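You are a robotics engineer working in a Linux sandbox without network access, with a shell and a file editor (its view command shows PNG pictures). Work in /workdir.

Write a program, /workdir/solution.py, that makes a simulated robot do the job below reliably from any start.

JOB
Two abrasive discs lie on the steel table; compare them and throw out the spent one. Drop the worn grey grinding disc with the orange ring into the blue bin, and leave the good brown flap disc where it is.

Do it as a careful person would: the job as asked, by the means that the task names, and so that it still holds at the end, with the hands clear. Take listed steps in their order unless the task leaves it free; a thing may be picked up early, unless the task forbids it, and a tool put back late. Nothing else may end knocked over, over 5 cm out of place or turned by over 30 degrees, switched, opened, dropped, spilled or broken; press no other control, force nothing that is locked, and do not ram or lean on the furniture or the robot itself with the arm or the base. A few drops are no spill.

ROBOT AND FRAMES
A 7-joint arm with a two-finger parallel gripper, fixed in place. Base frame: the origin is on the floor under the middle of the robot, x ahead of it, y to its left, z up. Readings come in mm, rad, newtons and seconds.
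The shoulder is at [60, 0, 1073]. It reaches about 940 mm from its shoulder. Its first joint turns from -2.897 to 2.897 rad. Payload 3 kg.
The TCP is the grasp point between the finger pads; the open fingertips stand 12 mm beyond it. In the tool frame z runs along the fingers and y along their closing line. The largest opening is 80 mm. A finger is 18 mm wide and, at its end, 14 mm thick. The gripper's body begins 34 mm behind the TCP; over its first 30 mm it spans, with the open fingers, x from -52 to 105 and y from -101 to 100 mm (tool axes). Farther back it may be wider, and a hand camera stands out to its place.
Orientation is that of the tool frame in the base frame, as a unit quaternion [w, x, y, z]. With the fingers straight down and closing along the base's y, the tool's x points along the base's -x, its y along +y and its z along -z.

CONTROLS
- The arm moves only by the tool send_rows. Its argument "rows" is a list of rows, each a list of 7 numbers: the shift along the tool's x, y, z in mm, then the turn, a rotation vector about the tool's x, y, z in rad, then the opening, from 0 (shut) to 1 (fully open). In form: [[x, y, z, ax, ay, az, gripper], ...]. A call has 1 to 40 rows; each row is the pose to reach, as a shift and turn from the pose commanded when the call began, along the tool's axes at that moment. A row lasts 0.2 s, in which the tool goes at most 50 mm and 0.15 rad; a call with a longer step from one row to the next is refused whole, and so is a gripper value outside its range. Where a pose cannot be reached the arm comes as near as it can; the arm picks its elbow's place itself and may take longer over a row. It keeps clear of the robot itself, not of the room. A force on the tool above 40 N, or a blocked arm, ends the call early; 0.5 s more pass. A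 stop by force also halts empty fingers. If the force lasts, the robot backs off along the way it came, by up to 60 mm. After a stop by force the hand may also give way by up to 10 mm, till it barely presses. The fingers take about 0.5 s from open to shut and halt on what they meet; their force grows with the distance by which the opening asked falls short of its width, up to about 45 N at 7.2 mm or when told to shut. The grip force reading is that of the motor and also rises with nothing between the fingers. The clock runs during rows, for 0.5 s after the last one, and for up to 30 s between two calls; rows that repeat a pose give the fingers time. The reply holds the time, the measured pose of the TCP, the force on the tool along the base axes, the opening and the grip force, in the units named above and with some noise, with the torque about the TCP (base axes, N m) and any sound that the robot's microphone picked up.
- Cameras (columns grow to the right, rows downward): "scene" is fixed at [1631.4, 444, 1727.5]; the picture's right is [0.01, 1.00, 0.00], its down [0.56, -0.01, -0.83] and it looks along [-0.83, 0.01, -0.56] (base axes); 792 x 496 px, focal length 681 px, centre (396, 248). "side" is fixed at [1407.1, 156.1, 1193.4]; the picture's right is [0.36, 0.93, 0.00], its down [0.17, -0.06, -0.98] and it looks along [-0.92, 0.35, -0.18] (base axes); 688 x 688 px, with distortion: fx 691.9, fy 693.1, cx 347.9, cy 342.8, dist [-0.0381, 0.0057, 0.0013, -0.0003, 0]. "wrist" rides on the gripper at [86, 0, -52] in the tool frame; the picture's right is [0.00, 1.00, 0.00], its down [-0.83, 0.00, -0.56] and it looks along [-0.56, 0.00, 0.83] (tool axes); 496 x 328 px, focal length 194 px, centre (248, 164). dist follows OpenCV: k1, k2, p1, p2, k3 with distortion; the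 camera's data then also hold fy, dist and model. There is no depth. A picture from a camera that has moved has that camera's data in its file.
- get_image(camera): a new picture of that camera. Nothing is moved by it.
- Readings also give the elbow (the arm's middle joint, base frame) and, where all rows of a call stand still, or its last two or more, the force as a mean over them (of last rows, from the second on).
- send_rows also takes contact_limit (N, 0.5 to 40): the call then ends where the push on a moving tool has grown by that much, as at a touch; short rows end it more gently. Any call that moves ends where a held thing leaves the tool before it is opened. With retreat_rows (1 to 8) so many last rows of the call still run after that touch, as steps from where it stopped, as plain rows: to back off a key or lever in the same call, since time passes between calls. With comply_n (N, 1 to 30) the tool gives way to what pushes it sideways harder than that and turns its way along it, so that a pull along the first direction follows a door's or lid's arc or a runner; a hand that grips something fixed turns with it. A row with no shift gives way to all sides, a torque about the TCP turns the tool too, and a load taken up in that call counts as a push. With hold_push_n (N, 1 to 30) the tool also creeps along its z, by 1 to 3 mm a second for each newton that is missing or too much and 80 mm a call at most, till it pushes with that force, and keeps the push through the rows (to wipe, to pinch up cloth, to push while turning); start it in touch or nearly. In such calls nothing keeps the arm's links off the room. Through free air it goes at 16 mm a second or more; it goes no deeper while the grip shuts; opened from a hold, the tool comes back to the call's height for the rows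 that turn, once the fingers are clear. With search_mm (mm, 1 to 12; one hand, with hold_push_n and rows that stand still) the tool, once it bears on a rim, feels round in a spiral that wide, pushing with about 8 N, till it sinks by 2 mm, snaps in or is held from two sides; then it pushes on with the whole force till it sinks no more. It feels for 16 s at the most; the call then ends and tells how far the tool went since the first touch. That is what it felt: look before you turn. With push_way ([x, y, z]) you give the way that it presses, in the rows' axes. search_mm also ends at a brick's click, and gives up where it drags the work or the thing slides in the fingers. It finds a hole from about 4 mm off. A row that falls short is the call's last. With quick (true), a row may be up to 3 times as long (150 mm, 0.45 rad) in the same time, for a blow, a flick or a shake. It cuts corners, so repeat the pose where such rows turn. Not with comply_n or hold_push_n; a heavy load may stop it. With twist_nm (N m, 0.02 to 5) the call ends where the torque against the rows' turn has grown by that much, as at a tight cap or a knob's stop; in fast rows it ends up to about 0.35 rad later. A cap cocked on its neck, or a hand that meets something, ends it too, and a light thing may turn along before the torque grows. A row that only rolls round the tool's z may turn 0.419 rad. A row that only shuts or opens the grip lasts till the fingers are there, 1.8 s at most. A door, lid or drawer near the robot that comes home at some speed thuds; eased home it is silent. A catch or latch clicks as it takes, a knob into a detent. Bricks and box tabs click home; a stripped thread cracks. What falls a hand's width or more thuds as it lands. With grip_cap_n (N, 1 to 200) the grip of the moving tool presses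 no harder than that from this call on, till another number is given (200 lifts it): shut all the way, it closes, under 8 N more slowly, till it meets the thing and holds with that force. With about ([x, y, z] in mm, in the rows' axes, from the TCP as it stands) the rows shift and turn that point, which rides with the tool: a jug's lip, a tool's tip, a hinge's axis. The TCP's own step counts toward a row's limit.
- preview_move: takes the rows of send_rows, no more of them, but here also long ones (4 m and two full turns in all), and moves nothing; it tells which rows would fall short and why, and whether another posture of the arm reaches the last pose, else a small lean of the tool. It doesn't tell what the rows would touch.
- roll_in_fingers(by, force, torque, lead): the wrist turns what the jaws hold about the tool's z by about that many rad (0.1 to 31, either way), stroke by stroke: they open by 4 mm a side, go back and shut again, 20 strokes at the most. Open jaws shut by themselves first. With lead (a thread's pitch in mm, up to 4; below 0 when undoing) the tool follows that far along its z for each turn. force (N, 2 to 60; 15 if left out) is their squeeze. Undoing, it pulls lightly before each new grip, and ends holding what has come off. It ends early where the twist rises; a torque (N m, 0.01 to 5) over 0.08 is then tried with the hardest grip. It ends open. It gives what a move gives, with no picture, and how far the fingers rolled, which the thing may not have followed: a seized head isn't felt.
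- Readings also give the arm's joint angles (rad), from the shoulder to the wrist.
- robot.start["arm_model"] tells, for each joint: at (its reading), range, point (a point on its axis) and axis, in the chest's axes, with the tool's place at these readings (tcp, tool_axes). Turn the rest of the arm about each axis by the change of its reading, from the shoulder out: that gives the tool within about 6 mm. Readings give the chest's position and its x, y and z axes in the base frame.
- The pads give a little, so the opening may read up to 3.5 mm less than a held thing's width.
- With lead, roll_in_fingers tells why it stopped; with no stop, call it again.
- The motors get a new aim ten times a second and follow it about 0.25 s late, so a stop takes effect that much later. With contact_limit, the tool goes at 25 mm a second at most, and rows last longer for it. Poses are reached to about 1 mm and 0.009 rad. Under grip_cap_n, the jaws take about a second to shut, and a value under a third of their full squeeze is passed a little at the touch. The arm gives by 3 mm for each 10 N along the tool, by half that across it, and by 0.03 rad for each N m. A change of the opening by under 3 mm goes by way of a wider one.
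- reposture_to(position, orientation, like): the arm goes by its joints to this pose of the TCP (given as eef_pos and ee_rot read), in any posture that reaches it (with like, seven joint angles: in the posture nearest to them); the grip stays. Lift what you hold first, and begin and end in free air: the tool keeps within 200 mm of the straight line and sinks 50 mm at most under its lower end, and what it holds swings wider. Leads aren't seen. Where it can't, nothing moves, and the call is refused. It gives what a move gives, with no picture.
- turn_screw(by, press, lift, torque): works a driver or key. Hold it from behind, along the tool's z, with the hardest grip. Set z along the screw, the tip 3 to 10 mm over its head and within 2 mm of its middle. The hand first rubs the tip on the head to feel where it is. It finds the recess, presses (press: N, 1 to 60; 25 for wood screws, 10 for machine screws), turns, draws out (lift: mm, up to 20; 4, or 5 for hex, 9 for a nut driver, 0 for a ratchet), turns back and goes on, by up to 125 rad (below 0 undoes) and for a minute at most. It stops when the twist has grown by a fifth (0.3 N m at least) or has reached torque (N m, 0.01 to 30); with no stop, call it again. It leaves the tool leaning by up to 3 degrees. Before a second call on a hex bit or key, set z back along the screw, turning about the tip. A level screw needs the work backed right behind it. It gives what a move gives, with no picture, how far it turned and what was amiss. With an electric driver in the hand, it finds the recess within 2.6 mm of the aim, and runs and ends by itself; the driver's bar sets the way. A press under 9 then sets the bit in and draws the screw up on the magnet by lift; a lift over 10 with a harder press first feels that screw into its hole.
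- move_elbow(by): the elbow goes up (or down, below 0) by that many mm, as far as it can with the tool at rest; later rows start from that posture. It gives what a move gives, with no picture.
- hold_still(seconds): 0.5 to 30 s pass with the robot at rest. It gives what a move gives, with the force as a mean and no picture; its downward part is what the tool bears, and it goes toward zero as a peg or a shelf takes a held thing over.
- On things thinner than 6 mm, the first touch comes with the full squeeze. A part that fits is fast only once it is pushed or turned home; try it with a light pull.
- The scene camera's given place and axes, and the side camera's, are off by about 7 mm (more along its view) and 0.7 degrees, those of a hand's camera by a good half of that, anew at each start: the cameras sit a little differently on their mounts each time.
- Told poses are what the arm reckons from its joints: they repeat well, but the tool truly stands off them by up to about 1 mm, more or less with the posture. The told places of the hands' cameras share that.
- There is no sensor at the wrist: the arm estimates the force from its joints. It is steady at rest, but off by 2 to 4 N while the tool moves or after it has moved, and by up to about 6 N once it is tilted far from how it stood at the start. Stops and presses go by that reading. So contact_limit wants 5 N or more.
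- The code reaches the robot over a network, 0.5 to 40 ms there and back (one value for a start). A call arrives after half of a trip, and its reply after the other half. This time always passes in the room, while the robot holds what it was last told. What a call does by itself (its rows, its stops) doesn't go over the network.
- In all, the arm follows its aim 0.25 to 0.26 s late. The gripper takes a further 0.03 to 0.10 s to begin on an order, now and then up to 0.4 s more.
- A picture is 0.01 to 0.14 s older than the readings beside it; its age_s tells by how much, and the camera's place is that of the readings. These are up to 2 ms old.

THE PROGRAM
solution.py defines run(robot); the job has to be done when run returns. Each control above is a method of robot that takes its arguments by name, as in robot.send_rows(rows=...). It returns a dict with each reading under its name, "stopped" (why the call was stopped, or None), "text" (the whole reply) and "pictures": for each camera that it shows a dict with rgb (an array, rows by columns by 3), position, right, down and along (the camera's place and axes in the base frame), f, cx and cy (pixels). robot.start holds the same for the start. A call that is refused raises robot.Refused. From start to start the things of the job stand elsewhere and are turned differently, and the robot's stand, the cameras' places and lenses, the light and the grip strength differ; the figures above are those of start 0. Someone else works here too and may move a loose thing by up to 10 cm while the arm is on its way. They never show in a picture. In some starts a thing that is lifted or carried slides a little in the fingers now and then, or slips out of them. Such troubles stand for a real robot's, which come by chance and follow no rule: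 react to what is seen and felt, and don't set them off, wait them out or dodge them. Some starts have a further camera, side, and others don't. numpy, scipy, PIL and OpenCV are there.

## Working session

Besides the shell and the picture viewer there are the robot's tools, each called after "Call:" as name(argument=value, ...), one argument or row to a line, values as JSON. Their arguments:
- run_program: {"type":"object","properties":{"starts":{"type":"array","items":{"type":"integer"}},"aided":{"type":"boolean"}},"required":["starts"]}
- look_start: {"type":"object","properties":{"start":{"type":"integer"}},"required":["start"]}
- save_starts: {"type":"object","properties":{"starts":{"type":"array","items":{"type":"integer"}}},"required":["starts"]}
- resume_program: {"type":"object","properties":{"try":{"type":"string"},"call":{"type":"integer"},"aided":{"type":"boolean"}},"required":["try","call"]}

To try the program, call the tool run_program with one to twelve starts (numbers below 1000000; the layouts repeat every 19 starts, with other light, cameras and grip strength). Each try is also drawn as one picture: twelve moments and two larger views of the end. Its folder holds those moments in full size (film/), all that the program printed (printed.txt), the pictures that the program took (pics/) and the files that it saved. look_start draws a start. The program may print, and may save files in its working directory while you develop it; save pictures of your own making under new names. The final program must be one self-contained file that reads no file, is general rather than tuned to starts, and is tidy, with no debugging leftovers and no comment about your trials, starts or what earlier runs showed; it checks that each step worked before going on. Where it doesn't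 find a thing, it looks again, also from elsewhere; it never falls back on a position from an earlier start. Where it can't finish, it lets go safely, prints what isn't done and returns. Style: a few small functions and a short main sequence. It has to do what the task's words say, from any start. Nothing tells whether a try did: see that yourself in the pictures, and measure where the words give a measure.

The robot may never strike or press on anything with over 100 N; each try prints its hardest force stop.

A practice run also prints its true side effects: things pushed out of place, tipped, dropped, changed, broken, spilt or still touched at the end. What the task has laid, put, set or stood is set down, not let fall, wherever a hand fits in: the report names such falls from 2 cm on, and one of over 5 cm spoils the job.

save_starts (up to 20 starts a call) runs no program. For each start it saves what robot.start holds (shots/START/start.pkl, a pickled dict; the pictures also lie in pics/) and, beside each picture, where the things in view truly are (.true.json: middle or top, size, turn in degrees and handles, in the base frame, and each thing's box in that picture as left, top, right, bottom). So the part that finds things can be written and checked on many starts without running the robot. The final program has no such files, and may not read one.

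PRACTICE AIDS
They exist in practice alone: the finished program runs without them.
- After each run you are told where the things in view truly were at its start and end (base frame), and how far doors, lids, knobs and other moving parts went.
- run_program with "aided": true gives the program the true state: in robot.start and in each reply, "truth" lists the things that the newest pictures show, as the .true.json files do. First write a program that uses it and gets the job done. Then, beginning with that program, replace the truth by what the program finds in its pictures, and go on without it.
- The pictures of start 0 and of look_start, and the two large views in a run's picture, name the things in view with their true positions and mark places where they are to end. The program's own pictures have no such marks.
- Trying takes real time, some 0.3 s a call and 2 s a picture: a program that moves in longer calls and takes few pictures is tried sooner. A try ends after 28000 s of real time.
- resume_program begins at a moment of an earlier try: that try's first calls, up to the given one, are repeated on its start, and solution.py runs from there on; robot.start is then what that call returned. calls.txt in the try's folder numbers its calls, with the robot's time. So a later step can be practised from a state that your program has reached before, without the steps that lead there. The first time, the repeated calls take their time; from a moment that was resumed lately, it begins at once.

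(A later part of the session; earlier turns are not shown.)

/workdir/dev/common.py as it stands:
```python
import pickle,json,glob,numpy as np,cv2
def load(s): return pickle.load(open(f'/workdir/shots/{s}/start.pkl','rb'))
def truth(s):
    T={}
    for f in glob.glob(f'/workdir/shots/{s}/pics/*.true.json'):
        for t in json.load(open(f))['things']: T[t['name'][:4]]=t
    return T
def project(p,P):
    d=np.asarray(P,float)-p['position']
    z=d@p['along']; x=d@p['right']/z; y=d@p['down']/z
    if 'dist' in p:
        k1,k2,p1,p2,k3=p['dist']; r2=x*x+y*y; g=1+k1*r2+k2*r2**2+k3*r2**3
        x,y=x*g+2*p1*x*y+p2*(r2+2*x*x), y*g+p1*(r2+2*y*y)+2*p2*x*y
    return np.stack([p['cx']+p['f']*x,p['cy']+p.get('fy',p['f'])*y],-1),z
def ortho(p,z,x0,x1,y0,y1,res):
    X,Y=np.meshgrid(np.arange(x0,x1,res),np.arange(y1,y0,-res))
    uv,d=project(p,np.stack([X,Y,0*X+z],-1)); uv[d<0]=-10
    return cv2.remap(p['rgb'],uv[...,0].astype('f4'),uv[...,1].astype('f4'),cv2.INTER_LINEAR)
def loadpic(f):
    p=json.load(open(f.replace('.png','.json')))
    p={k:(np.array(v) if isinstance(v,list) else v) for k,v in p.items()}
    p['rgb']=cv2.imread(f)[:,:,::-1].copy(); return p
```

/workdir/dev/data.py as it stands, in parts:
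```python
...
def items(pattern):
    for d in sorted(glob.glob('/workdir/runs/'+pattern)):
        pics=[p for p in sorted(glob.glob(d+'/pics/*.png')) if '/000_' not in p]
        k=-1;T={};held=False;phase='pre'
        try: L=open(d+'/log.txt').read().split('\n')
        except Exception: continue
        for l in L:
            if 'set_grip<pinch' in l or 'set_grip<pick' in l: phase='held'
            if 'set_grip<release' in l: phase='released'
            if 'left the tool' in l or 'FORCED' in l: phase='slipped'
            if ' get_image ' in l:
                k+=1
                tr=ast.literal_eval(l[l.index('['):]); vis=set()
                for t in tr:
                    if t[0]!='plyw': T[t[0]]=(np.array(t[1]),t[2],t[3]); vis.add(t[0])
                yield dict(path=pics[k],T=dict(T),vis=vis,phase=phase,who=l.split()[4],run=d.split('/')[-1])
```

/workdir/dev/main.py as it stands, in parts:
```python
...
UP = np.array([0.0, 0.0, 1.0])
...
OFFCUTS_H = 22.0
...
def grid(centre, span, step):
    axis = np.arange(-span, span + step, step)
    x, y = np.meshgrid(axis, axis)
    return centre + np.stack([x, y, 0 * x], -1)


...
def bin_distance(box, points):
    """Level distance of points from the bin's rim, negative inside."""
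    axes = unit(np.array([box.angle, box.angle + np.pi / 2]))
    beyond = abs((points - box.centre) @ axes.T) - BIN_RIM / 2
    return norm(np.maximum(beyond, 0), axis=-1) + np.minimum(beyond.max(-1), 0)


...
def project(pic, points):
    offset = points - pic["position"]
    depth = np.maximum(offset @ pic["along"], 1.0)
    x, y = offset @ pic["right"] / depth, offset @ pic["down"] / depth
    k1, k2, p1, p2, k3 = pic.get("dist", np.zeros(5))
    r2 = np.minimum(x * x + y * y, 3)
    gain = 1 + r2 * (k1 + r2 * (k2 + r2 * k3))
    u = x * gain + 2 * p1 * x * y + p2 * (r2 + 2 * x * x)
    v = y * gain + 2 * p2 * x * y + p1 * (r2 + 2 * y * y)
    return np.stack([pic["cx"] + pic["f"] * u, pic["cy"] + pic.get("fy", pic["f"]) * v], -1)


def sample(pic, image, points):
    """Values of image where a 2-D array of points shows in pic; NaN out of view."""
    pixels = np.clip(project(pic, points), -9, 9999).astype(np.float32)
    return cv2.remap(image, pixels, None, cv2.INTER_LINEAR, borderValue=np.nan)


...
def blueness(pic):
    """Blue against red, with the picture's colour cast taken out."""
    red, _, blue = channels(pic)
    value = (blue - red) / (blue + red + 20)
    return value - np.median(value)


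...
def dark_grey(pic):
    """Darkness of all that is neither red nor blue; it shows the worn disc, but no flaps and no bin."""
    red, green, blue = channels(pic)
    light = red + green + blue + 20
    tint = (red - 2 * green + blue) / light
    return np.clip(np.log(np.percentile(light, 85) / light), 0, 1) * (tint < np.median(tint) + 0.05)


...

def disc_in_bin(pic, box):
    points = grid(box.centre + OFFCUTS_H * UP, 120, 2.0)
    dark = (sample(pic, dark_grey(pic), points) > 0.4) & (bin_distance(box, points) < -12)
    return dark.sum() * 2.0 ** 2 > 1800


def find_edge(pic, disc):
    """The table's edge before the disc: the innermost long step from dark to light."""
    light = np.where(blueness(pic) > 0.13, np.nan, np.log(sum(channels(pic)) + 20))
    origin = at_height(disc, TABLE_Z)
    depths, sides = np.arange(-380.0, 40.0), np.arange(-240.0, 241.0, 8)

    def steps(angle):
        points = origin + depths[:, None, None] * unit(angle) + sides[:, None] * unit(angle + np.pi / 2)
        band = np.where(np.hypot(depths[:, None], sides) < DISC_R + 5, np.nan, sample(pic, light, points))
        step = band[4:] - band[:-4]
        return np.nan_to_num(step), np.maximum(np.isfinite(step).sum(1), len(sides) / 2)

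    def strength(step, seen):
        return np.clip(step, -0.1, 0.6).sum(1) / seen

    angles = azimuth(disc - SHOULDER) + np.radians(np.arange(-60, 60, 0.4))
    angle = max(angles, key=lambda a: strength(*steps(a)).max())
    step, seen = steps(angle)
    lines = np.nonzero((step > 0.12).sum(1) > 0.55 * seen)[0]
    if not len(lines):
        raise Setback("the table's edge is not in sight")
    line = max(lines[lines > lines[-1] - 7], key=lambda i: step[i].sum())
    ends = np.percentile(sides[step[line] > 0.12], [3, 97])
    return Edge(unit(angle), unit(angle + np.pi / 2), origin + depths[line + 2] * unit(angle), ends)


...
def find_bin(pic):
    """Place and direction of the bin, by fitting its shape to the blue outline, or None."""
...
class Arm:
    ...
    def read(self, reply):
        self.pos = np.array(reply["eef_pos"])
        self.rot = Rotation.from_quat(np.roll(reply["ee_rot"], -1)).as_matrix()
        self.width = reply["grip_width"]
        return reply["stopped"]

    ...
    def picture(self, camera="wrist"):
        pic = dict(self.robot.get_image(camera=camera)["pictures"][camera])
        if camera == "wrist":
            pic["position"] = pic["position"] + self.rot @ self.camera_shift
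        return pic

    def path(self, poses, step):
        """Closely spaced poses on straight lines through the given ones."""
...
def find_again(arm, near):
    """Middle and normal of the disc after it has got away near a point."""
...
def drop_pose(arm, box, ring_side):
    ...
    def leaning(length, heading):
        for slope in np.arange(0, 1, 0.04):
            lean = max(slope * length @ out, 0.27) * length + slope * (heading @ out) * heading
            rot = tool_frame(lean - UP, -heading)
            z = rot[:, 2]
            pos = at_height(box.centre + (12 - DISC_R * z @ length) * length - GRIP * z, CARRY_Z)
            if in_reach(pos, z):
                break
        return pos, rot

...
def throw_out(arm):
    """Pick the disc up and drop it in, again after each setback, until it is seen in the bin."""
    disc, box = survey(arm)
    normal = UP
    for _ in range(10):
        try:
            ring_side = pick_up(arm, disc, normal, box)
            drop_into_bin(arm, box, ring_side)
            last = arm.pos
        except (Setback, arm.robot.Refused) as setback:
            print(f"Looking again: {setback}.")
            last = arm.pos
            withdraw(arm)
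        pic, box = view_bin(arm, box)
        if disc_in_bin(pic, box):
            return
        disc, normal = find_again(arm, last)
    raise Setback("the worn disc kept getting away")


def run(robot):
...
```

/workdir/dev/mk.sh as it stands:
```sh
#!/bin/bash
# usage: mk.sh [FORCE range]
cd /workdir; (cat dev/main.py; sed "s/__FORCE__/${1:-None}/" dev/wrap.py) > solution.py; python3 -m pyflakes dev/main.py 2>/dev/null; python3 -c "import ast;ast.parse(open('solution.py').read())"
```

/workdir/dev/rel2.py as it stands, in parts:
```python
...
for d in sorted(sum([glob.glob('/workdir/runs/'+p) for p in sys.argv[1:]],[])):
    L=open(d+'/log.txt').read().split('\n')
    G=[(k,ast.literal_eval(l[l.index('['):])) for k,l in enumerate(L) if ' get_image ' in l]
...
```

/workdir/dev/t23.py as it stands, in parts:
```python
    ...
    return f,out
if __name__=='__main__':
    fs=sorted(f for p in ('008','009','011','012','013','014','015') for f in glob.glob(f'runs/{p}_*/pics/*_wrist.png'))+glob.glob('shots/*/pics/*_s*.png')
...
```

View /workdir/dev/o.png

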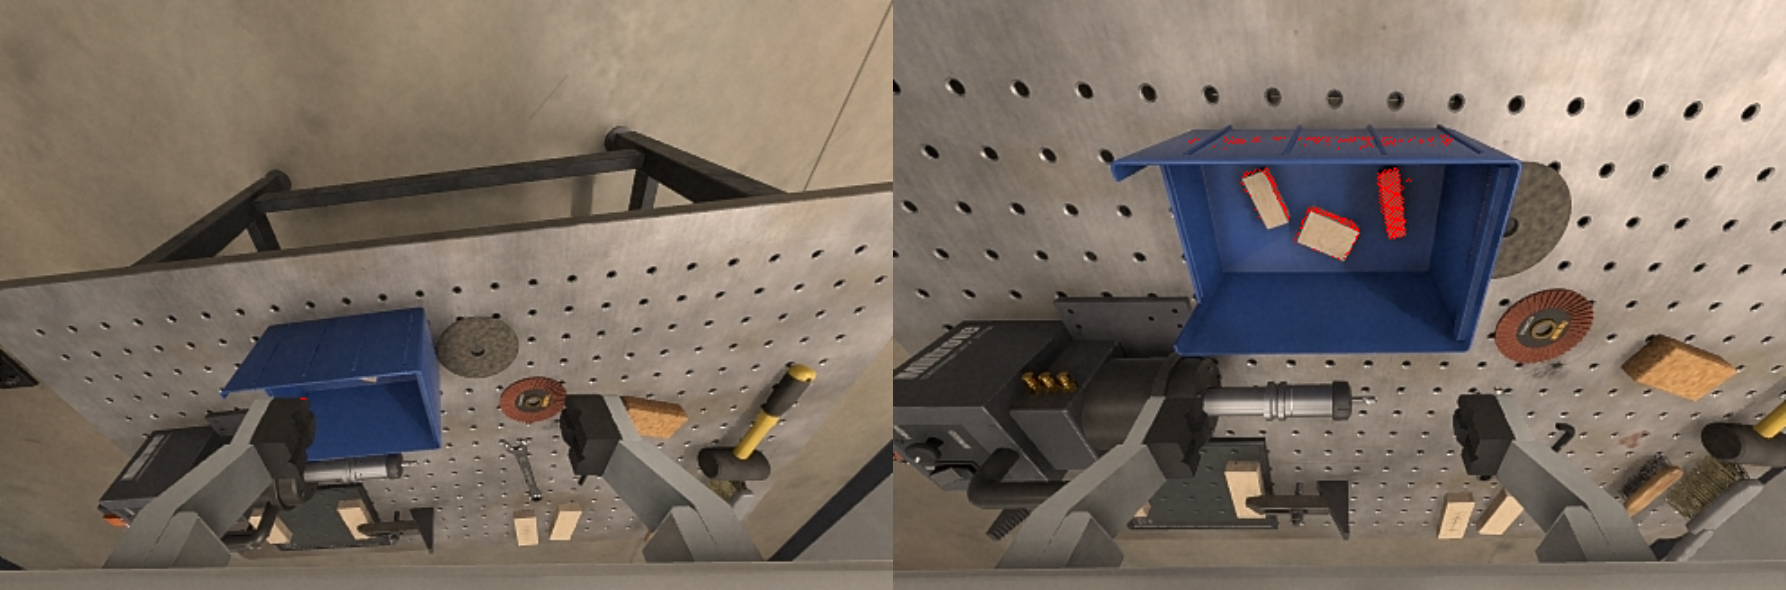

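```bash
cd /workdir; cat > dev/t24.py <<'E'
import sys,glob,pickle,ast,os; sys.path.insert(0,'dev')
from common import loadpic,truth
from main import *
from multiprocessing import Pool
def cands():
    for d in sorted(glob.glob('runs/0*')):
        if int(d[5:8])<8 or d[5:8] in('011','012','016'): continue
        pics=[p for p in sorted(glob.glob(d+'/pics/*.png')) if '/000_' not in p]
        if os.path.exists(d+'/log.txt'):
            G=[l for l in open(d+'/log.txt') if ' get_image ' in l]
            if len(G)!=len(pics): continue
            for i,(p,l) in enumerate(zip(pics,G)):
                if 'view_bin<throw_out' in l and 'wrist' in p:
                    tr=ast.literal_eval(l[l.index('['):]); w=[t for t in tr if t[0]=='worn']
                    yield p,i==len(pics)-1,w
        else:
            for i,p in enumerate(pics):
                c=loadpic(p)
                if 'wrist' in p and abs(c['position'][2]-1123)<45 and (i==len(pics)-1): yield p,'52222' not in p,[]
def job(c):
    pic=loadpic(c[0]); box=find_bin(pic)
    return (*c,box)
if __name__=='__main__':
    with Pool() as P: R=P.map(job,list(cands()))
    pickle.dump([r for r in R if r[3]],open('dev/inbin.pkl','wb')); print(len(R),sum(r[3] is None for r in R))
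E
OMP_NUM_THREADS=1 python3 dev/t24.py; cat > dev/t25.py <<'E'
import sys,pickle; sys.path.insert(0,'dev')
from common import loadpic
from main import *
R=pickle.load(open('dev/inbin.pkl','rb'))
def feats(pic,box):
    points = grid(box.centre + OFFCUTS_H * UP, 120, 2.0)
    inside=bin_distance(box, points) < -12
    dg=sample(pic, dark_grey(pic), points); b=sample(pic,blueness(pic),points)
    old=((dg>0.4)&inside).sum()*4
    def blob(m,k):
        m=cv2.morphologyEx(np.uint8(m),cv2.MORPH_OPEN,np.ones((k,k)))
        n,l=cv2.connectedComponents(m); return int(np.bincount(l.ravel())[1:].max(initial=0))*4
    nb=(b<0.13)&inside
    return old,blob((dg>0.4)&inside,4),blob(nb,4),int(nb.sum()*4),cv2.distanceTransform(np.uint8(nb),cv2.DIST_L2,5).max()*2
out=[]
for p,last,w,box in R:
    pic=loadpic(p); f=feats(pic,box)
    inb=last if not w else bool(bin_distance(box,np.array(w[0][1]))<0)
    out.append((inb,f,p,w))
for inb in (False,True):
    A=np.array([o[1] for o in out if o[0]==inb]); print(inb,len(A)); print(np.percentile(A,[0,5,50,95,100],axis=0).round())
for o in out:
    if o[0] and (o[1][2]<8000 or o[1][4]<35) or not o[0] and (o[1][1]>900 or o[1][2]>3500): print(o)
E
python3 dev/t25.py
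```

```text
164 0
False 65
[[ 280.    0. 1852. 4416.   18.]
 [ 302.    0. 1901. 4479.   19.]
 [ 440.    0. 2008. 4748.   20.]
 [ 864.  108. 2200. 5034.   22.]
 [2296. 1084. 2228. 5224.   22.]]
True 99
[[ 3564.  2824.  2836.  6380.    20.]
 [ 7282.  6090. 10713. 12070.    28.]
 [ 9592.  8840. 12344. 13352.    32.]
 [12269. 11872. 14090. 14637.    56.]
 [12840. 12412. 15712. 15724.    58.]]
(True, (np.int64(8188), 6952, 12580, 12584, np.float32(32.0)), 'runs/009_start0/pics/048_wrist.png', [('worn', [801.0, 326.0, 827.0], -35.0, 0)])
(True, (np.int64(8480), 7612, 11532, 12884, np.float32(28.787598)), 'runs/009_start1/pics/051_wrist.png', [('worn', [703.0, 341.0, 827.0], 114.0, 1)])
(True, (np.int64(10020), 8168, 11416, 12604, np.float32(33.556595)), 'runs/009_start10/pics/052_wrist.png', [('worn', [742.0, 366.0, 827.0], -113.0, 0)])
(True, (np.int64(7120), 6112, 12260, 12280, np.float32(34.0)), 'runs/009_start11/pics/047_wrist.png', [('worn', [751.0, 461.0, 827.0], -56.0, 0)])
(True, (np.int64(9356), 8576, 12668, 12680, np.float32(33.168995)), 'runs/009_start13/pics/050_wrist.png', [('worn', [708.0, 375.0, 827.0], -2.0, 0)])
(True, (np.int64(10560), 10200, 10688, 11940, np.float32(29.575195)), 'runs/009_start15/pics/048_wrist.png', [('worn', [714.0, 562.0, 826.0], -18.0, 164)])
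(True, (np.int64(7352), 5892, 14592, 14636, np.float32(32.756596)), 'runs/009_start16/pics/091_wrist.png', [('worn', [726.0, 467.0, 819.0], -9.0, 10)])
(True, (np.int64(8040), 7248, 12924, 12944, np.float32(30.393799)), 'runs/009_start4/pics/060_wrist.png', [('worn', [500.0, 592.0, 827.0], 57.0, 0)])
(True, (np.int64(9460), 8580, 10968, 12512, np.float32(28.0)), 'runs/010_start0/pics/048_wrist.png', [('worn', [765.0, 348.0, 827.0], -39.0, 1)])
(True, (np.int64(9788), 9252, 11836, 13276, np.float32(31.575195)), 'runs/010_start1/pics/051_wrist.png', [('worn', [629.0, 319.0, 827.0], 99.0, 0)])
(True, (np.int64(8956), 8300, 11256, 12692, np.float32(30.799995)), 'runs/010_start11/pics/047_wrist.png', [('worn', [693.0, 469.0, 827.0], -69.0, 0)])
(True, (np.int64(11376), 11068, 13016, 13044, np.float32(31.575195)), 'runs/010_start15/pics/048_wrist.png', [('worn', [652.0, 499.0, 827.0], -22.0, 180)])
(True, (np.int64(11796), 11540, 11616, 12964, np.float32(29.593796)), 'runs/010_start16/pics/051_wrist.png', [('worn', [695.0, 421.0, 827.0], 140.0, 163)])
(True, (np.int64(9720), 8860, 13656, 13716, np.float32(33.556595)), 'runs/010_start2/pics/050_wrist.png', [('worn', [677.0, 484.0, 827.0], 80.0, 0)])
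(True, (np.int64(11296), 11060, 11672, 12944, np.float32(31.575195)), 'runs/010_start3/pics/217_wrist.png', [('worn', [635.0, 331.0, 827.0], -23.0, 180)])
(True, (np.int64(9884), 9352, 11084, 12496, np.float32(28.362797)), 'runs/010_start4/pics/060_wrist.png', [('worn', [469.0, 615.0, 826.0], 50.0, 16)])
(True, (np.int64(9008), 8616, 14032, 14048, np.float32(32.393795)), 'runs/010_start5/pics/048_wrist.png', [('worn', [633.0, 397.0, 827.0], 54.0, 0)])
(True, (np.int64(11348), 11036, 12344, 13736, np.float32(32.362797)), 'runs/010_start6/pics/048_wrist.png', [('worn', [606.0, 371.0, 823.0], 167.0, 166)])
(True, (np.int64(9416), 9056, 10716, 12204, np.float32(28.787598)), 'runs/010_start7/pics/047_wrist.png', [('worn', [586.0, 435.0, 826.0], -3.0, 16)])
(True, (np.int64(9592), 9072, 12252, 12300, np.float32(26.0)), 'runs/013_start0/pics/061_wrist.png', [('worn', [813.0, 329.0, 809.0], -112.0, 180)])
(True, (np.int64(11892), 11664, 12120, 13428, np.float32(29.981396)), 'runs/013_start1/pics/083_wrist.png', [('worn', [633.0, 316.0, 827.0], -154.0, 180)])
(True, (np.int64(5172), 4548, 7584, 8792, np.float32(20.375198)), 'runs/013_start12/pics/041_wrist.png', [('worn', [636.0, 200.0, 860.0], -47.0, 61)])
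(True, (np.int64(8144), 7420, 12572, 12600, np.float32(28.362797)), 'runs/013_start15/pics/042_wrist.png', [('worn', [669.0, 510.0, 827.0], 55.0, 0)])
(True, (np.int64(6632), 5688, 10728, 14128, np.float32(31.181396)), 'runs/013_start16/pics/045_wrist.png', [('worn', [679.0, 419.0, 819.0], -72.0, 10)])
(True, (np.int64(11452), 11028, 13824, 13840, np.float32(33.575195)), 'runs/013_start2/pics/174_wrist.png', [('worn', [666.0, 493.0, 827.0], 59.0, 180)])
(True, (np.int64(10224), 8792, 12040, 13572, np.float32(29.181396)), 'runs/013_start4/pics/054_wrist.png', [('worn', [505.0, 590.0, 824.0], 92.0, 14)])
(True, (np.int64(3564), 2824, 2836, 6380, np.float32(21.5752)), 'runs/014_start11/pics/116_wrist.png', [('worn', [687.0, 475.0, 865.0], -78.0, 90)])
(True, (np.int64(12616), 12292, 14152, 14188, np.float32(29.181396)), 'runs/014_start12/pics/114_wrist.png', [('worn', [634.0, 243.0, 823.0], -114.0, 167)])
(True, (np.int64(11944), 11724, 12072, 13480, np.float32(31.181396)), 'runs/014_start14/pics/220_wrist.png', [('worn', [563.0, 457.0, 827.0], -142.0, 180)])
(True, (np.int64(11432), 11100, 11436, 12816, np.float32(30.0)), 'runs/014_start16/pics/073_wrist.png', [('worn', [742.0, 465.0, 827.0], 130.0, 180)])
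(True, (np.int64(12168), 11524, 12388, 13640, np.float32(30.799995)), 'runs/014_start17/pics/043_wrist.png', [('worn', [698.0, 391.0, 827.0], -10.0, 180)])
(True, (np.int64(7604), 6752, 13300, 13332, np.float32(32.0)), 'runs/014_start3/pics/200_wrist.png', [('worn', [638.0, 337.0, 827.0], 79.0, 0)])
(True, (np.int64(12840), 12412, 13680, 15388, np.float32(31.575195)), 'runs/014_start6/pics/116_wrist.png', [('worn', [617.0, 393.0, 818.0], -152.0, 171)])
(True, (np.int64(9800), 9032, 15712, 15724, np.float32(30.787598)), 'runs/014_start7/pics/134_wrist.png', [('worn', [570.0, 412.0, 821.0], 126.0, 12)])
(True, (np.int64(10080), 9464, 11756, 13144, np.float32(29.5752)), 'runs/014_start9/pics/185_wrist.png', [('worn', [639.0, 328.0, 827.0], -67.0, 0)])
(True, (np.int64(12260), 11864, 14556, 14576, np.float32(33.168995)), 'runs/015_start101/pics/053_wrist.png', [])
(True, (np.int64(12004), 11748, 13916, 13932, np.float32(32.393795)), 'runs/015_start1010/pics/050_wrist.png', [])
(True, (np.int64(10156), 9348, 12916, 14348, np.float32(31.968998)), 'runs/015_start1111/pics/052_wrist.png', [])
(True, (np.int64(12104), 11724, 12904, 12932, np.float32(30.362797)), 'runs/015_start1212/pics/135_wrist.png', [])
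(True, (np.int64(9052), 8560, 13944, 13952, np.float32(32.0)), 'runs/015_start404/pics/050_wrist.png', [])
(True, (np.int64(7984), 7304, 11976, 13460, np.float32(32.393795)), 'runs/015_start505/pics/048_wrist.png', [])
(True, (np.int64(9776), 9116, 11052, 12488, np.float32(29.575195)), 'runs/015_start606/pics/053_wrist.png', [])
(True, (np.int64(8580), 7784, 12232, 13684, np.float32(29.593796)), 'runs/015_start707/pics/087_wrist.png', [])
(True, (np.int64(11448), 10592, 12372, 13824, np.float32(30.362797)), 'runs/015_start808/pics/096_wrist.png', [])
(True, (np.int64(11184), 10892, 12060, 12084, np.float32(30.756596)), 'runs/015_start909/pics/051_wrist.png', [])
(True, (np.int64(11936), 11648, 13724, 13752, np.float32(33.168995)), 'runs/017_start2001/pics/048_wrist.png', [])
(True, (np.int64(8664), 8148, 11764, 13196, np.float32(29.162796)), 'runs/017_start2002/pics/053_wrist.png', [])
(True, (np.int64(12352), 11996, 12460, 13892, np.float32(33.168995)), 'runs/017_start2003/pics/049_wrist.png', [])
(True, (np.int64(9824), 9088, 13500, 14936, np.float32(33.599995)), 'runs/017_start2004/pics/048_wrist.png', [])
(True, (np.int64(10908), 10284, 11620, 13052, np.float32(31.962795)), 'runs/017_start2005/pics/050_wrist.png', [])
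(True, (np.int64(7268), 6228, 10112, 11436, np.float32(31.187595)), 'runs/017_start2006/pics/053_wrist.png', [])
(True, (np.int64(9900), 9404, 12096, 13512, np.float32(31.181396)), 'runs/017_start2007/pics/048_wrist.png', [])
(True, (np.int64(8676), 7544, 11568, 13032, np.float32(28.362797)), 'runs/017_start2008/pics/177_wrist.png', [])
(True, (np.int64(11356), 11100, 13220, 13248, np.float32(33.575195)), 'runs/017_start2009/pics/048_wrist.png', [])
(True, (np.int64(12364), 11944, 13192, 13248, np.float32(31.187595)), 'runs/017_start2010/pics/048_wrist.png', [])
(True, (np.int64(11292), 10968, 11984, 13388, np.float32(32.756596)), 'runs/017_start2011/pics/051_wrist.png', [])
(True, (np.int64(9228), 8384, 12868, 14376, np.float32(30.368996)), 'runs/017_start303/pics/058_wrist.png', [])
(True, (np.int64(7412), 6504, 10984, 12400, np.float32(32.787598)), 'runs/018_start19/pics/073_wrist.png', [('worn', [749.0, 339.0, 827.0], 121.0, 0)])
(True, (np.int64(9096), 8452, 13672, 13708, np.float32(31.575195)), 'runs/018_start20/pics/085_wrist.png', [('worn', [637.0, 318.0, 827.0], -76.0, 0)])
(True, (np.int64(9916), 9168, 12904, 12928, np.float32(32.393795)), 'runs/018_start21/pics/049_wrist.png', [('worn', [674.0, 487.0, 827.0], 71.0, 0)])
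(True, (np.int64(7884), 7264, 13672, 13708, np.float32(33.599995)), 'runs/018_start22/pics/050_wrist.png', [('worn', [641.0, 335.0, 827.0], -126.0, 0)])
(True, (np.int64(9148), 8372, 12512, 14012, np.float32(29.968998)), 'runs/018_start23/pics/065_wrist.png', [('worn', [463.0, 616.0, 827.0], 75.0, 0)])
(True, (np.int64(9220), 8732, 13824, 13840, np.float32(31.575195)), 'runs/018_start24/pics/049_wrist.png', [('worn', [635.0, 405.0, 827.0], 54.0, 0)])
(True, (np.int64(8680), 8156, 11856, 13164, np.float32(30.368996)), 'runs/018_start25/pics/052_wrist.png', [('worn', [599.0, 374.0, 827.0], -31.0, 0)])
(True, (np.int64(8596), 7764, 12308, 13780, np.float32(33.968994)), 'runs/018_start26/pics/052_wrist.png', [('worn', [569.0, 424.0, 827.0], 2.0, 0)])
(True, (np.int64(9004), 7904, 12380, 12668, np.float32(29.162796)), 'runs/018_start27/pics/096_wrist.png', [('worn', [575.0, 462.0, 827.0], 151.0, 0)])
(True, (np.int64(8500), 7676, 10456, 11892, np.float32(29.181396)), 'runs/018_start30/pics/074_wrist.png', [('worn', [696.0, 461.0, 827.0], -64.0, 0)])
(True, (np.int64(8300), 7396, 11400, 13076, np.float32(30.787598)), 'runs/018_start33/pics/050_wrist.png', [('worn', [565.0, 450.0, 827.0], 0.0, 0)])
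(True, (np.int64(9792), 9152, 12176, 13680, np.float32(31.181396)), 'runs/018_start34/pics/050_wrist.png', [('worn', [659.0, 492.0, 827.0], 116.0, 0)])
(True, (np.int64(9000), 8252, 12944, 12968, np.float32(30.787598)), 'runs/019_start30001/pics/052_wrist.png', [])
(True, (np.int64(9580), 9004, 12804, 14164, np.float32(31.962795)), 'runs/019_start30002/pics/064_wrist.png', [])
(True, (np.int64(9400), 8628, 12752, 12772, np.float32(32.3938)), 'runs/019_start30003/pics/052_wrist.png', [])
(True, (np.int64(7972), 7416, 11620, 12868, np.float32(29.593796)), 'runs/019_start30004/pics/203_wrist.png', [])
(True, (np.int64(8416), 7632, 11792, 13248, np.float32(31.575195)), 'runs/019_start30005/pics/068_wrist.png', [])
(True, (np.int64(8884), 8436, 11968, 13324, np.float32(30.0)), 'runs/019_start30006/pics/050_wrist.png', [])
(True, (np.int64(8088), 7448, 11512, 13092, np.float32(30.756596)), 'runs/019_start30007/pics/049_wrist.png', [])
(True, (np.int64(8676), 8084, 11944, 13352, np.float32(30.393799)), 'runs/019_start30008/pics/049_wrist.png', [])
(True, (np.int64(8448), 7636, 12100, 13496, np.float32(30.756596)), 'runs/019_start30009/pics/050_wrist.png', [])
(True, (np.int64(9816), 9348, 12136, 13616, np.float32(32.0)), 'runs/019_start30010/pics/054_wrist.png', [])
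(True, (np.int64(11088), 10516, 12564, 14040, np.float32(33.181396)), 'runs/019_start30011/pics/049_wrist.png', [])
(True, (np.int64(9720), 8852, 12760, 14308, np.float32(34.0)), 'runs/019_start30012/pics/050_wrist.png', [])
(True, (np.int64(9736), 9188, 12180, 13564, np.float32(31.962795)), 'runs/020_start30013/pics/050_wrist.png', [])
(True, (np.int64(9976), 8840, 11860, 13228, np.float32(29.162796)), 'runs/020_start30014/pics/049_wrist.png', [])
(True, (np.int64(9500), 8572, 13184, 14592, np.float32(30.0)), 'runs/020_start30015/pics/050_wrist.png', [])
(True, (np.int64(10724), 9532, 11300, 14812, np.float32(28.393799)), 'runs/020_start30016/pics/054_wrist.png', [])
(True, (np.int64(8532), 7508, 11596, 12944, np.float32(31.575195)), 'runs/020_start30017/pics/074_wrist.png', [])
(True, (np.int64(10148), 9344, 13100, 13116, np.float32(30.756596)), 'runs/020_start30018/pics/054_wrist.png', [])
(True, (np.int64(8560), 7488, 12548, 12556, np.float32(27.968998)), 'runs/020_start30019/pics/052_wrist.png', [])
(True, (np.int64(10136), 9084, 12904, 14644, np.float32(34.0)), 'runs/020_start41111/pics/050_wrist.png', [])
(False, (np.int64(2296), 1084, 2000, 4508, np.float32(20.375198)), 'runs/020_start52222/pics/048_wrist.png', [])
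(True, (np.int64(8540), 8052, 12164, 13560, np.float32(32.0)), 'runs/020_start63333/pics/055_wrist.png', [])
(True, (np.int64(10180), 9504, 13740, 13788, np.float32(33.575195)), 'runs/020_start74444/pics/049_wrist.png', [])
(True, (np.int64(8836), 7904, 12972, 12976, np.float32(33.168995)), 'runs/020_start85555/pics/131_wrist.png', [])
```

```bash
cd /workdir; cat > dev/t26.py <<'E'
import sys,pickle; sys.path.insert(0,'dev')
from common import loadpic
from main import *
R=pickle.load(open('dev/inbin.pkl','rb'))
np.set_printoptions(precision=2,suppress=True,linewidth=200)
rows={True:[],False:[]}
for p,last,w,box in R:
    pic=loadpic(p)
    inb=last if not w else bool(bin_distance(box,np.array(w[0][1]))<0)
    points = grid(box.centre + OFFCUTS_H * UP, 120, 2.0)
    inside=bin_distance(box, points) < -12
    dg=sample(pic, dark_grey(pic), points); b=sample(pic,blueness(pic),points)
    op=lambda m:cv2.morphologyEx(np.uint8(m),cv2.MORPH_OPEN,np.ones((4,4)))>0
    def blob(m): return np.bincount(cv2.connectedComponents(np.uint8(op(m)))[1].ravel())[1:].max(initial=0)*4
    m=op((dg>0.4)&inside) if inb else op((b<0.1)&inside)
    rows[inb].append([*np.percentile(b[m],[25,50,75]),np.median(dg[m]),*[blob((dg>t)&inside&(b>g)) for t,g in((0.4,-1),(0.5,-1),(0.6,-1),(0.4,-0.06))]])
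for k in rows: print(k); print(np.percentile(rows[k],[0,5,50,95,100],axis=0))
E
python3 dev/t26.py
```

```text
True
[[   -0.25    -0.09    -0.03     0.58  2824.    1924.    1016.     528.  ]
 [   -0.21    -0.05    -0.03     0.61  6090.    4363.2   1867.6   1306.4 ]
 [   -0.18    -0.04    -0.02     0.7   8840.    7272.    5204.    2724.  ]
 [   -0.04    -0.03     0.02     0.81 11872.   11259.6   9612.4  11661.6 ]
 [   -0.03    -0.03     0.04     0.92 12412.   11820.   11496.   11900.  ]]
False
[[  -0.11   -0.1    -0.06    0.      0.      0.      0.      0.  ]
 [  -0.1    -0.09   -0.06    0.      0.      0.      0.      0.  ]
 [  -0.1    -0.09   -0.05    0.      0.      0.      0.      0.  ]
 [  -0.09   -0.08   -0.04    0.08  108.      0.      0.      0.  ]
 [  -0.08   -0.07   -0.03    0.09 1084.    212.      0.      0.  ]]
```

```bash
cd /workdir; python3 - <<'E'
s=open('dev/main.py').read()
def rep(a,b):
    global s
    assert s.count(a)==1,a
    s=s.replace(a,b)
old=s[s.index("def disc_in_bin"):s.index("def find_edge")]
rep(old,'''def disc_in_bin(pic, box):
    """Whether the bin holds one solid dark patch that is larger than an offcut in the shade."""
    points = grid(box.centre + OFFCUTS_H * UP, 120, 2.0)
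    dark = (sample(pic, dark_grey(pic), points) > 0.45) & (bin_distance(box, points) < -12)
    patches = cv2.connectedComponents(cv2.morphologyEx(np.uint8(dark), cv2.MORPH_OPEN, np.ones((4, 4))))[1]
    return np.bincount(patches.ravel())[1:].max(initial=0) * 2.0 ** 2 > 2200


''')
rep('''        disc, normal = find_again(arm, last)
''','''        disc, normal = find_again(arm, last)
        if bin_distance(box, disc) < 0:
            return
''')
open('dev/main.py','w').write(s)
E
python3 - <<'E'
import sys,pickle,collections; sys.path.insert(0,'/workdir/dev')
from common import loadpic
from main import *
C=collections.Counter()
for p,last,w,box in pickle.load(open('dev/inbin.pkl','rb')):
    inb=last if not w else bool(bin_distance(box,np.array(w[0][1]))<0)
    C[inb,bool(disc_in_bin(loadpic(p),box))]+=1
print(C)
E
```

```text
Counter({(True, True): 99, (False, False): 65})
```

```bash
cd /workdir; cp dev/main.py dev/main_v6.py; sed -i 's/(12 - DISC_R \* z @ length)/(17 - DISC_R * z @ length)/' dev/main.py; grep -n "17 - DISC_R" dev/main.py; dev/mk.sh
```

```text
641:            pos = at_height(box.centre + (17 - DISC_R * z @ length) * length - GRIP * z, CARRY_Z)
```

Call:
run_program(
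  starts=[52222,30016,41111,30015,30012,30011,30009,26,30008,2011,30019,30001],
  aided=true,
)

```text
start 52222: the program ran to its end; ended at 93 s after 52 calls; force stops 0; side effects: none; picture: runs/021_start52222/film.png
truly, at the start (base frame, mm): worn grinding disc middle [379.0, 645.0, 805.0], turned -31.0 degrees; offcut bin middle [728.0, 376.0, 862.0], turned 47.0 degrees; four-and-a-half-inch coarse flap disc middle [648.0, 660.0, 803.0], turned 37.0 degrees
truly, at the end (base frame, mm): worn grinding disc middle [701.0, 392.0, 827.0], turned -117.0 degrees; offcut bin middle [728.0, 376.0, 862.0], turned 47.0 degrees; four-and-a-half-inch coarse flap disc middle [648.0, 660.0, 803.0], turned 37.0 degrees; plywood offcut middle [745.0, 389.0, 813.0], turned 24.0 degrees; plywood offcut middle [758.0, 327.0, 813.0], turned 67.0 degrees; drill spindle middle [912.0, 489.0, 862.0], turned to -0.0 degrees (shut 0.0, open 360.0); drill tool head middle [1075.0, 312.0, 890.0], turned -133.0 degrees
truly, parts that move: drill spindle turns from 0 (shut) to 360 (open) degrees: -0 at the start, -0 to -0 on the way, -0 at the end; drill head speed dial turns from -45 (shut) to 45 (open) degrees: -45 at the start, -45 to -45 on the way, -45 at the end
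The worn disc is in the bin.

start 30016: the program ran to its end; ended at 76 s after 43 calls; force stops 1, the hardest at 40 N; side effects: none; picture: runs/021_start30016/film.png
truly, at the start (base frame, mm): worn grinding disc middle [436.0, 586.0, 805.0], turned 117.0 degrees; offcut bin middle [682.0, 529.0, 862.0], turned 141.0 degrees; four-and-a-half-inch coarse flap disc middle [584.0, 719.0, 803.0], turned -177.0 degrees
truly, at the end (base frame, mm): worn grinding disc middle [659.0, 500.0, 827.0], turned 126.0 degrees; offcut bin middle [682.0, 529.0, 862.0], turned 141.0 degrees; four-and-a-half-inch coarse flap disc middle [584.0, 719.0, 803.0], turned -177.0 degrees; plywood offcut middle [667.0, 546.0, 813.0], turned 115.0 degrees; plywood offcut middle [728.0, 563.0, 813.0], turned 161.0 degrees; drill spindle middle [876.0, 525.0, 862.0], turned to -0.0 degrees (shut 0.0, open 360.0)
truly, parts that move: drill spindle turns from 0 (shut) to 360 (open) degrees: -0 at the start, -0 to -0 on the way, -0 at the end
The worn disc is in the bin.

start 41111: the program ran to its end; ended at 72 s after 39 calls; force stops 0; side effects: none; picture: runs/021_start41111/film.png
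truly, at the start (base frame, mm): worn grinding disc middle [322.0, 717.0, 805.0], turned -18.0 degrees; offcut bin middle [581.0, 489.0, 862.0], turned 147.0 degrees; four-and-a-half-inch coarse flap disc middle [578.0, 734.0, 803.0], turned 51.0 degrees
truly, at the end (base frame, mm): worn grinding disc middle [567.0, 456.0, 827.0], turned 2.0 degrees; offcut bin middle [581.0, 489.0, 862.0], turned 147.0 degrees; four-and-a-half-inch coarse flap disc middle [578.0, 734.0, 803.0], turned 51.0 degrees; plywood offcut middle [571.0, 513.0, 813.0], turned 125.0 degrees; plywood offcut middle [624.0, 527.0, 813.0], turned 167.0 degrees; drill spindle middle [876.0, 525.0, 862.0], turned to -0.0 degrees (shut 0.0, open 360.0)
truly, parts that move: drill spindle turns from 0 (shut) to 360 (open) degrees: -0 at the start, -0 to -0 on the way, -0 at the end
The worn disc is in the bin.

start 30015: the program ran to its end; ended at 71 s after 39 calls; force stops 0; side effects: none; picture: runs/021_start30015/film.png
truly, at the start (base frame, mm): worn grinding disc middle [322.0, 717.0, 805.0], turned -18.0 degrees; offcut bin middle [581.0, 489.0, 862.0], turned 147.0 degrees; four-and-a-half-inch coarse flap disc middle [578.0, 734.0, 803.0], turned 51.0 degrees
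truly, at the end (base frame, mm): worn grinding disc middle [566.0, 455.0, 827.0], turned 0.0 degrees; offcut bin middle [581.0, 489.0, 862.0], turned 147.0 degrees; four-and-a-half-inch coarse flap disc middle [578.0, 734.0, 803.0], turned 51.0 degrees; plywood offcut middle [567.0, 503.0, 813.0], turned 123.0 degrees; plywood offcut middle [624.0, 527.0, 813.0], turned 167.0 degrees; drill spindle middle [876.0, 525.0, 862.0], turned to -0.0 degrees (shut 0.0, open 360.0)
truly, parts that move: drill spindle turns from 0 (shut) to 360 (open) degrees: -0 at the start, -0 to -0 on the way, -0 at the end
The worn disc is in the bin.

start 30012: the program ran to its end; ended at 70 s after 39 calls; force stops 0; side effects: none; picture: runs/021_start30012/film.png
truly, at the start (base frame, mm): worn grinding disc middle [476.0, 582.0, 805.0], turned -20.0 degrees; offcut bin middle [736.0, 463.0, 862.0], turned 87.0 degrees; four-and-a-half-inch coarse flap disc middle [676.0, 733.0, 803.0], turned -118.0 degrees
truly, at the end (base frame, mm): worn grinding disc middle [700.0, 459.0, 827.0], turned -60.0 degrees; offcut bin middle [736.0, 463.0, 862.0], turned 87.0 degrees; four-and-a-half-inch coarse flap disc middle [676.0, 733.0, 803.0], turned -118.0 degrees; plywood offcut middle [750.0, 483.0, 813.0], turned 63.0 degrees; plywood offcut middle [792.0, 445.0, 813.0], turned 104.0 degrees; drill spindle middle [947.0, 525.0, 862.0], turned to -0.0 degrees (shut 0.0, open 360.0)
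truly, parts that move: drill spindle turns from 0 (shut) to 360 (open) degrees: -0 at the start, -0 to -0 on the way, -0 at the end
The worn disc is in the bin.

start 30011: the program ran to its end; ended at 72 s after 39 calls; force stops 0; side effects: none; picture: runs/021_start30011/film.png
truly, at the start (base frame, mm): worn grinding disc middle [379.0, 645.0, 805.0], turned -31.0 degrees; offcut bin middle [728.0, 376.0, 862.0], turned 47.0 degrees; four-and-a-half-inch coarse flap disc middle [648.0, 660.0, 803.0], turned 37.0 degrees
truly, at the end (base frame, mm): worn grinding disc middle [693.0, 405.0, 827.0], turned -120.0 degrees; offcut bin middle [728.0, 376.0, 862.0], turned 47.0 degrees; four-and-a-half-inch coarse flap disc middle [648.0, 660.0, 803.0], turned 37.0 degrees; plywood offcut middle [744.0, 389.0, 813.0], turned 22.0 degrees; plywood offcut middle [758.0, 328.0, 813.0], turned 67.0 degrees; drill spindle middle [911.0, 490.0, 862.0], turned to -0.0 degrees (shut 0.0, open 360.0); drill tool head middle [1075.0, 312.0, 890.0], turned -133.0 degrees
truly, parts that move: drill spindle turns from 0 (shut) to 360 (open) degrees: -0 at the start, -0 to -0 on the way, -0 at the end; drill head speed dial turns from -45 (shut) to 45 (open) degrees: -45 at the start, -45 to -45 on the way, -45 at the end
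The worn disc is in the bin.

start 30009: the program ran to its end; ended at 74 s after 39 calls; force stops 0; side effects: none; picture: runs/021_start30009/film.png
truly, at the start (base frame, mm): worn grinding disc middle [223.0, 762.0, 805.0], turned 25.0 degrees; offcut bin middle [577.0, 475.0, 862.0], turned -30.0 degrees; four-and-a-half-inch coarse flap disc middle [479.0, 692.0, 803.0], turned 26.0 degrees
truly, at the end (base frame, mm): worn grinding disc middle [559.0, 453.0, 827.0], turned 41.0 degrees; offcut bin middle [577.0, 475.0, 862.0], turned -30.0 degrees; four-and-a-half-inch coarse flap disc middle [479.0, 692.0, 803.0], turned 26.0 degrees; plywood offcut middle [598.0, 454.0, 813.0], turned -64.0 degrees; plywood offcut middle [598.0, 532.0, 813.0], turned -18.0 degrees; plywood offcut middle [537.0, 432.0, 813.0], turned -10.0 degrees; drill spindle middle [806.0, 525.0, 862.0], turned to -0.0 degrees (shut 0.0, open 360.0)
truly, parts that move: drill spindle turns from 0 (shut) to 360 (open) degrees: -0 at the start, -0 to -0 on the way, -0 at the end
The worn disc is in the bin.

start 26: the program ran to its end; ended at 91 s after 50 calls; force stops 0; side effects: none; picture: runs/021_start26/film.png
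truly, at the start (base frame, mm): worn grinding disc middle [338.0, 669.0, 805.0], turned 47.0 degrees; offcut bin middle [607.0, 430.0, 862.0], turned -84.0 degrees; four-and-a-half-inch coarse flap disc middle [545.0, 709.0, 803.0], turned 163.0 degrees
truly, at the end (base frame, mm): worn grinding disc middle [605.0, 428.0, 823.0], turned -8.0 degrees; offcut bin middle [607.0, 430.0, 862.0], turned -84.0 degrees; four-and-a-half-inch coarse flap disc middle [545.0, 709.0, 803.0], turned 163.0 degrees; plywood offcut middle [547.0, 441.0, 813.0], turned -66.0 degrees; plywood offcut middle [676.0, 448.0, 813.0], turned -79.0 degrees; drill spindle middle [806.0, 525.0, 862.0], turned to -0.0 degrees (shut 0.0, open 360.0); drill tool head middle [969.0, 347.0, 890.0], turned -133.0 degrees
truly, parts that move: drill spindle turns from 0 (shut) to 360 (open) degrees: -0 at the start, -0 to -0 on the way, -0 at the end
The worn disc is in the bin.

start 30008: the program ran to its end; ended at 73 s after 39 calls; force stops 0; side effects: none; picture: runs/021_start30008/film.png
truly, at the start (base frame, mm): worn grinding disc middle [338.0, 669.0, 805.0], turned 47.0 degrees; offcut bin middle [607.0, 430.0, 862.0], turned -84.0 degrees; four-and-a-half-inch coarse flap disc middle [545.0, 709.0, 803.0], turned 163.0 degrees
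truly, at the end (base frame, mm): worn grinding disc middle [595.0, 436.0, 821.0], turned 11.0 degrees; offcut bin middle [607.0, 430.0, 862.0], turned -84.0 degrees; four-and-a-half-inch coarse flap disc middle [545.0, 709.0, 803.0], turned 163.0 degrees; plywood offcut middle [554.0, 386.0, 813.0], turned 174.0 degrees; plywood offcut middle [666.0, 447.0, 813.0], turned -72.0 degrees; plywood offcut middle [531.0, 438.0, 813.0], turned -47.0 degrees; drill spindle middle [805.0, 525.0, 862.0], turned to -0.0 degrees (shut 0.0, open 360.0); drill tool head middle [969.0, 347.0, 890.0], turned -133.0 degrees
truly, parts that move: drill spindle turns from 0 (shut) to 360 (open) degrees: -0 at the start, -0 to -0 on the way, -0 at the end
The worn disc is in the bin.

start 2011: the program ran to its end; ended at 246 s after 125 calls; force stops 0; side effects: none; picture: runs/021_start2011/film.png
truly, at the start (base frame, mm): worn grinding disc middle [607.0, 576.0, 805.0], turned -29.0 degrees; offcut bin middle [715.0, 448.0, 862.0], turned -44.0 degrees; four-and-a-half-inch coarse flap disc middle [573.0, 771.0, 803.0], turned -135.0 degrees
truly, at the end (base frame, mm): worn grinding disc middle [702.0, 446.0, 826.0], turned -135.0 degrees; offcut bin middle [715.0, 448.0, 862.0], turned -44.0 degrees; four-and-a-half-inch coarse flap disc middle [573.0, 771.0, 803.0], turned -135.0 degrees; plywood offcut middle [666.0, 419.0, 813.0], turned -25.0 degrees; plywood offcut middle [729.0, 424.0, 813.0], turned -80.0 degrees; plywood offcut middle [751.0, 500.0, 813.0], turned -35.0 degrees; drill spindle middle [876.0, 596.0, 862.0], turned to -0.0 degrees (shut 0.0, open 360.0); drill tool head middle [1040.0, 418.0, 890.0], turned -133.0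 degrees; drill head speed dial middle [1100.0, 351.0, 936.0], turned to -45.0 degrees (shut -45.0, open 45.0)
truly, parts that move: drill spindle turns from 0 (shut) to 360 (open) degrees: -0 at the start, -0 to -0 on the way, -0 at the end; drill head speed dial turns from -45 (shut) to 45 (open) degrees: -45 at the start, -45 to -45 on the way, -45 at the end; drill head rocker switch turns from -12 (shut) to 12 (open) degrees: -12 at the start, -12 to -12 on the way, -12 at the end
Looking again: the disc slipped out of the fingers.
Looking again: the disc slipped out of the fingers.
Looking again: the disc slipped out of the fingers.
The worn disc is in the bin.

start 30019: the program ran to its end; ended at 73 s after 41 calls; force stops 0; side effects: none; picture: runs/021_start30019/film.png
truly, at the start (base frame, mm): worn grinding disc middle [373.0, 652.0, 805.0], turned -120.0 degrees; offcut bin middle [601.0, 506.0, 862.0], turned -124.0 degrees; four-and-a-half-inch coarse flap disc middle [849.0, 725.0, 803.0], turned -107.0 degrees
truly, at the end (base frame, mm): worn grinding disc middle [589.0, 518.0, 825.0], turned 158.0 degrees; offcut bin middle [601.0, 506.0, 862.0], turned -124.0 degrees; four-and-a-half-inch coarse flap disc middle [849.0, 725.0, 803.0], turned -107.0 degrees; plywood offcut middle [563.0, 499.0, 813.0], turned -170.0 degrees; plywood offcut middle [656.0, 481.0, 813.0], turned -112.0 degrees; drill spindle middle [911.0, 560.0, 862.0], turned to -0.0 degrees (shut 0.0, open 360.0)
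truly, parts that move: drill spindle turns from 0 (shut) to 360 (open) degrees: -0 at the start, -0 to -0 on the way, -0 at the end
The worn disc is in the bin.

start 30001: the program ran to its end; ended at 77 s after 41 calls; force stops 0; side effects: none; picture: runs/021_start30001/film.png
truly, at the start (base frame, mm): worn grinding disc middle [354.0, 733.0, 805.0], turned 15.0 degrees; offcut bin middle [788.0, 335.0, 862.0], turned -107.0 degrees; four-and-a-half-inch coarse flap disc middle [716.0, 680.0, 803.0], turned -91.0 degrees
truly, at the end (base frame, mm): worn grinding disc middle [766.0, 350.0, 827.0], turned -51.0 degrees; offcut bin middle [788.0, 335.0, 862.0], turned -107.0 degrees; four-and-a-half-inch coarse flap disc middle [716.0, 680.0, 803.0], turned -91.0 degrees; plywood offcut middle [757.0, 314.0, 813.0], turned -150.0 degrees; plywood offcut middle [738.0, 367.0, 813.0], turned -88.0 degrees; plywood offcut middle [848.0, 327.0, 813.0], turned -95.0 degrees; drill spindle middle [912.0, 560.0, 862.0], turned to -0.0 degrees (shut 0.0, open 360.0); drill head speed dial middle [1135.0, 316.0, 936.0], turned to -45.0 degrees (shut -45.0, open 45.0); drill tool head middle [1075.0, 382.0, 890.0], turned -133.0 degrees; drill head rocker switch middle [1170.0, 348.0, 930.0], turned to -12.0 degrees (shut -12.0, open 12.0)
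truly, parts that move: drill spindle turns from 0 (shut) to 360 (open) degrees: -0 at the start, -0 to -0 on the way, -0 at the end; drill head speed dial turns from -45 (shut) to 45 (open) degrees: -45 at the start, -45 to -45 on the way, -45 at the end; drill head rocker switch turns from -12 (shut) to 12 (open) degrees: -12 at the start, -12 to -12 on the way, -12 at the end; pack one catch turns from 0 (shut) to 9 (open) degrees: -0 at the start, -0 to -0 on the way, -0 at the end
The worn disc is in the bin.
```

```bash
cd /workdir; python3 dev/rel2.py '021_*'
```

```text
021_start2011  z 922 w 9 held [0. 0.] bin 0 end [ -8. -10.] (826, 17) A[-0.  2.]-3/0 B[-0.  0.]-1/0 M[ 7. -8.]-11/0
021_start26    z 927 w 9 held [0. 2.] bin 0 end [ 2. -2.] (823, 13) A[-1. 11.]-7/0 B[-2. -4.]-2/0 M[  9. -30.]-19/0
021_start30001 z 925 w 10 held [2. 2.] bin 0 end [ -8. -25.] (827, 17) A[ 0. -0.]0/0 B[-1. -2.]-1/0 M[  9. -24.]-18/0
021_start30008 z 927 w 9 held [1. 2.] bin 0 end [ -7. -11.] (821, 11) A[-1.  0.]0/0 B[ -1. -20.]17/0 B[53. -2.]58/0
021_start30009 z 926 w 9 held [0. 1.] bin 0 end [ -5. -28.] (827, 0) A[-0. -0.]0/0 B[ 2. -2.]0/0 M[ 9. -8.]-9/0
021_start30011 z 927 w 10 held [-2. -1.] bin 0 end [-3. 45.] (827, 0) A[0. 6.]0/0 B[0. 0.]0/0 M[ 0. -3.]0/0
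021_start30012 z 928 w 10 held [ 0. -1.] bin 0 end [-6. 36.] (827, 0) A[1. 6.]1/0 B[-0. -2.]-3/0 M[  1. -13.]1/0
021_start30015 z 927 w 9 held [-1.  1.] bin 0 end [-6. 37.] (827, 0) A[1. 3.]0/0 B[-0. -0.]0/0 M[-1. -4.]1/0
021_start30016 z 927 w 0 held [-2. -0.] bin 0 end [-0. 37.] (827, 0) A[2. 3.]-1/0 B[ 1. -0.]0/0 M[ 2. -4.]-1/0
021_start30019 z 928 w 9 held [3. 1.] bin 0 end [ -3. -17.] (825, 16) A[-0. -0.]0/0 B[-2. -2.]-1/0 M[  7. -28.]-21/0
021_start41111 z 926 w 9 held [-4.  0.] bin 0 end [-6. 35.] (827, 0) A[-0.  1.]0/0 B[-0. -0.]0/0 M[  1. -15.]3/0
021_start52222 z 926 w 9 held [-4. -1.] bin 0 end [-7. 31.] (827, 0) A[0. 0.]0/0 B[-0. -0.]0/0 M[ 1. -4.]2/0
```

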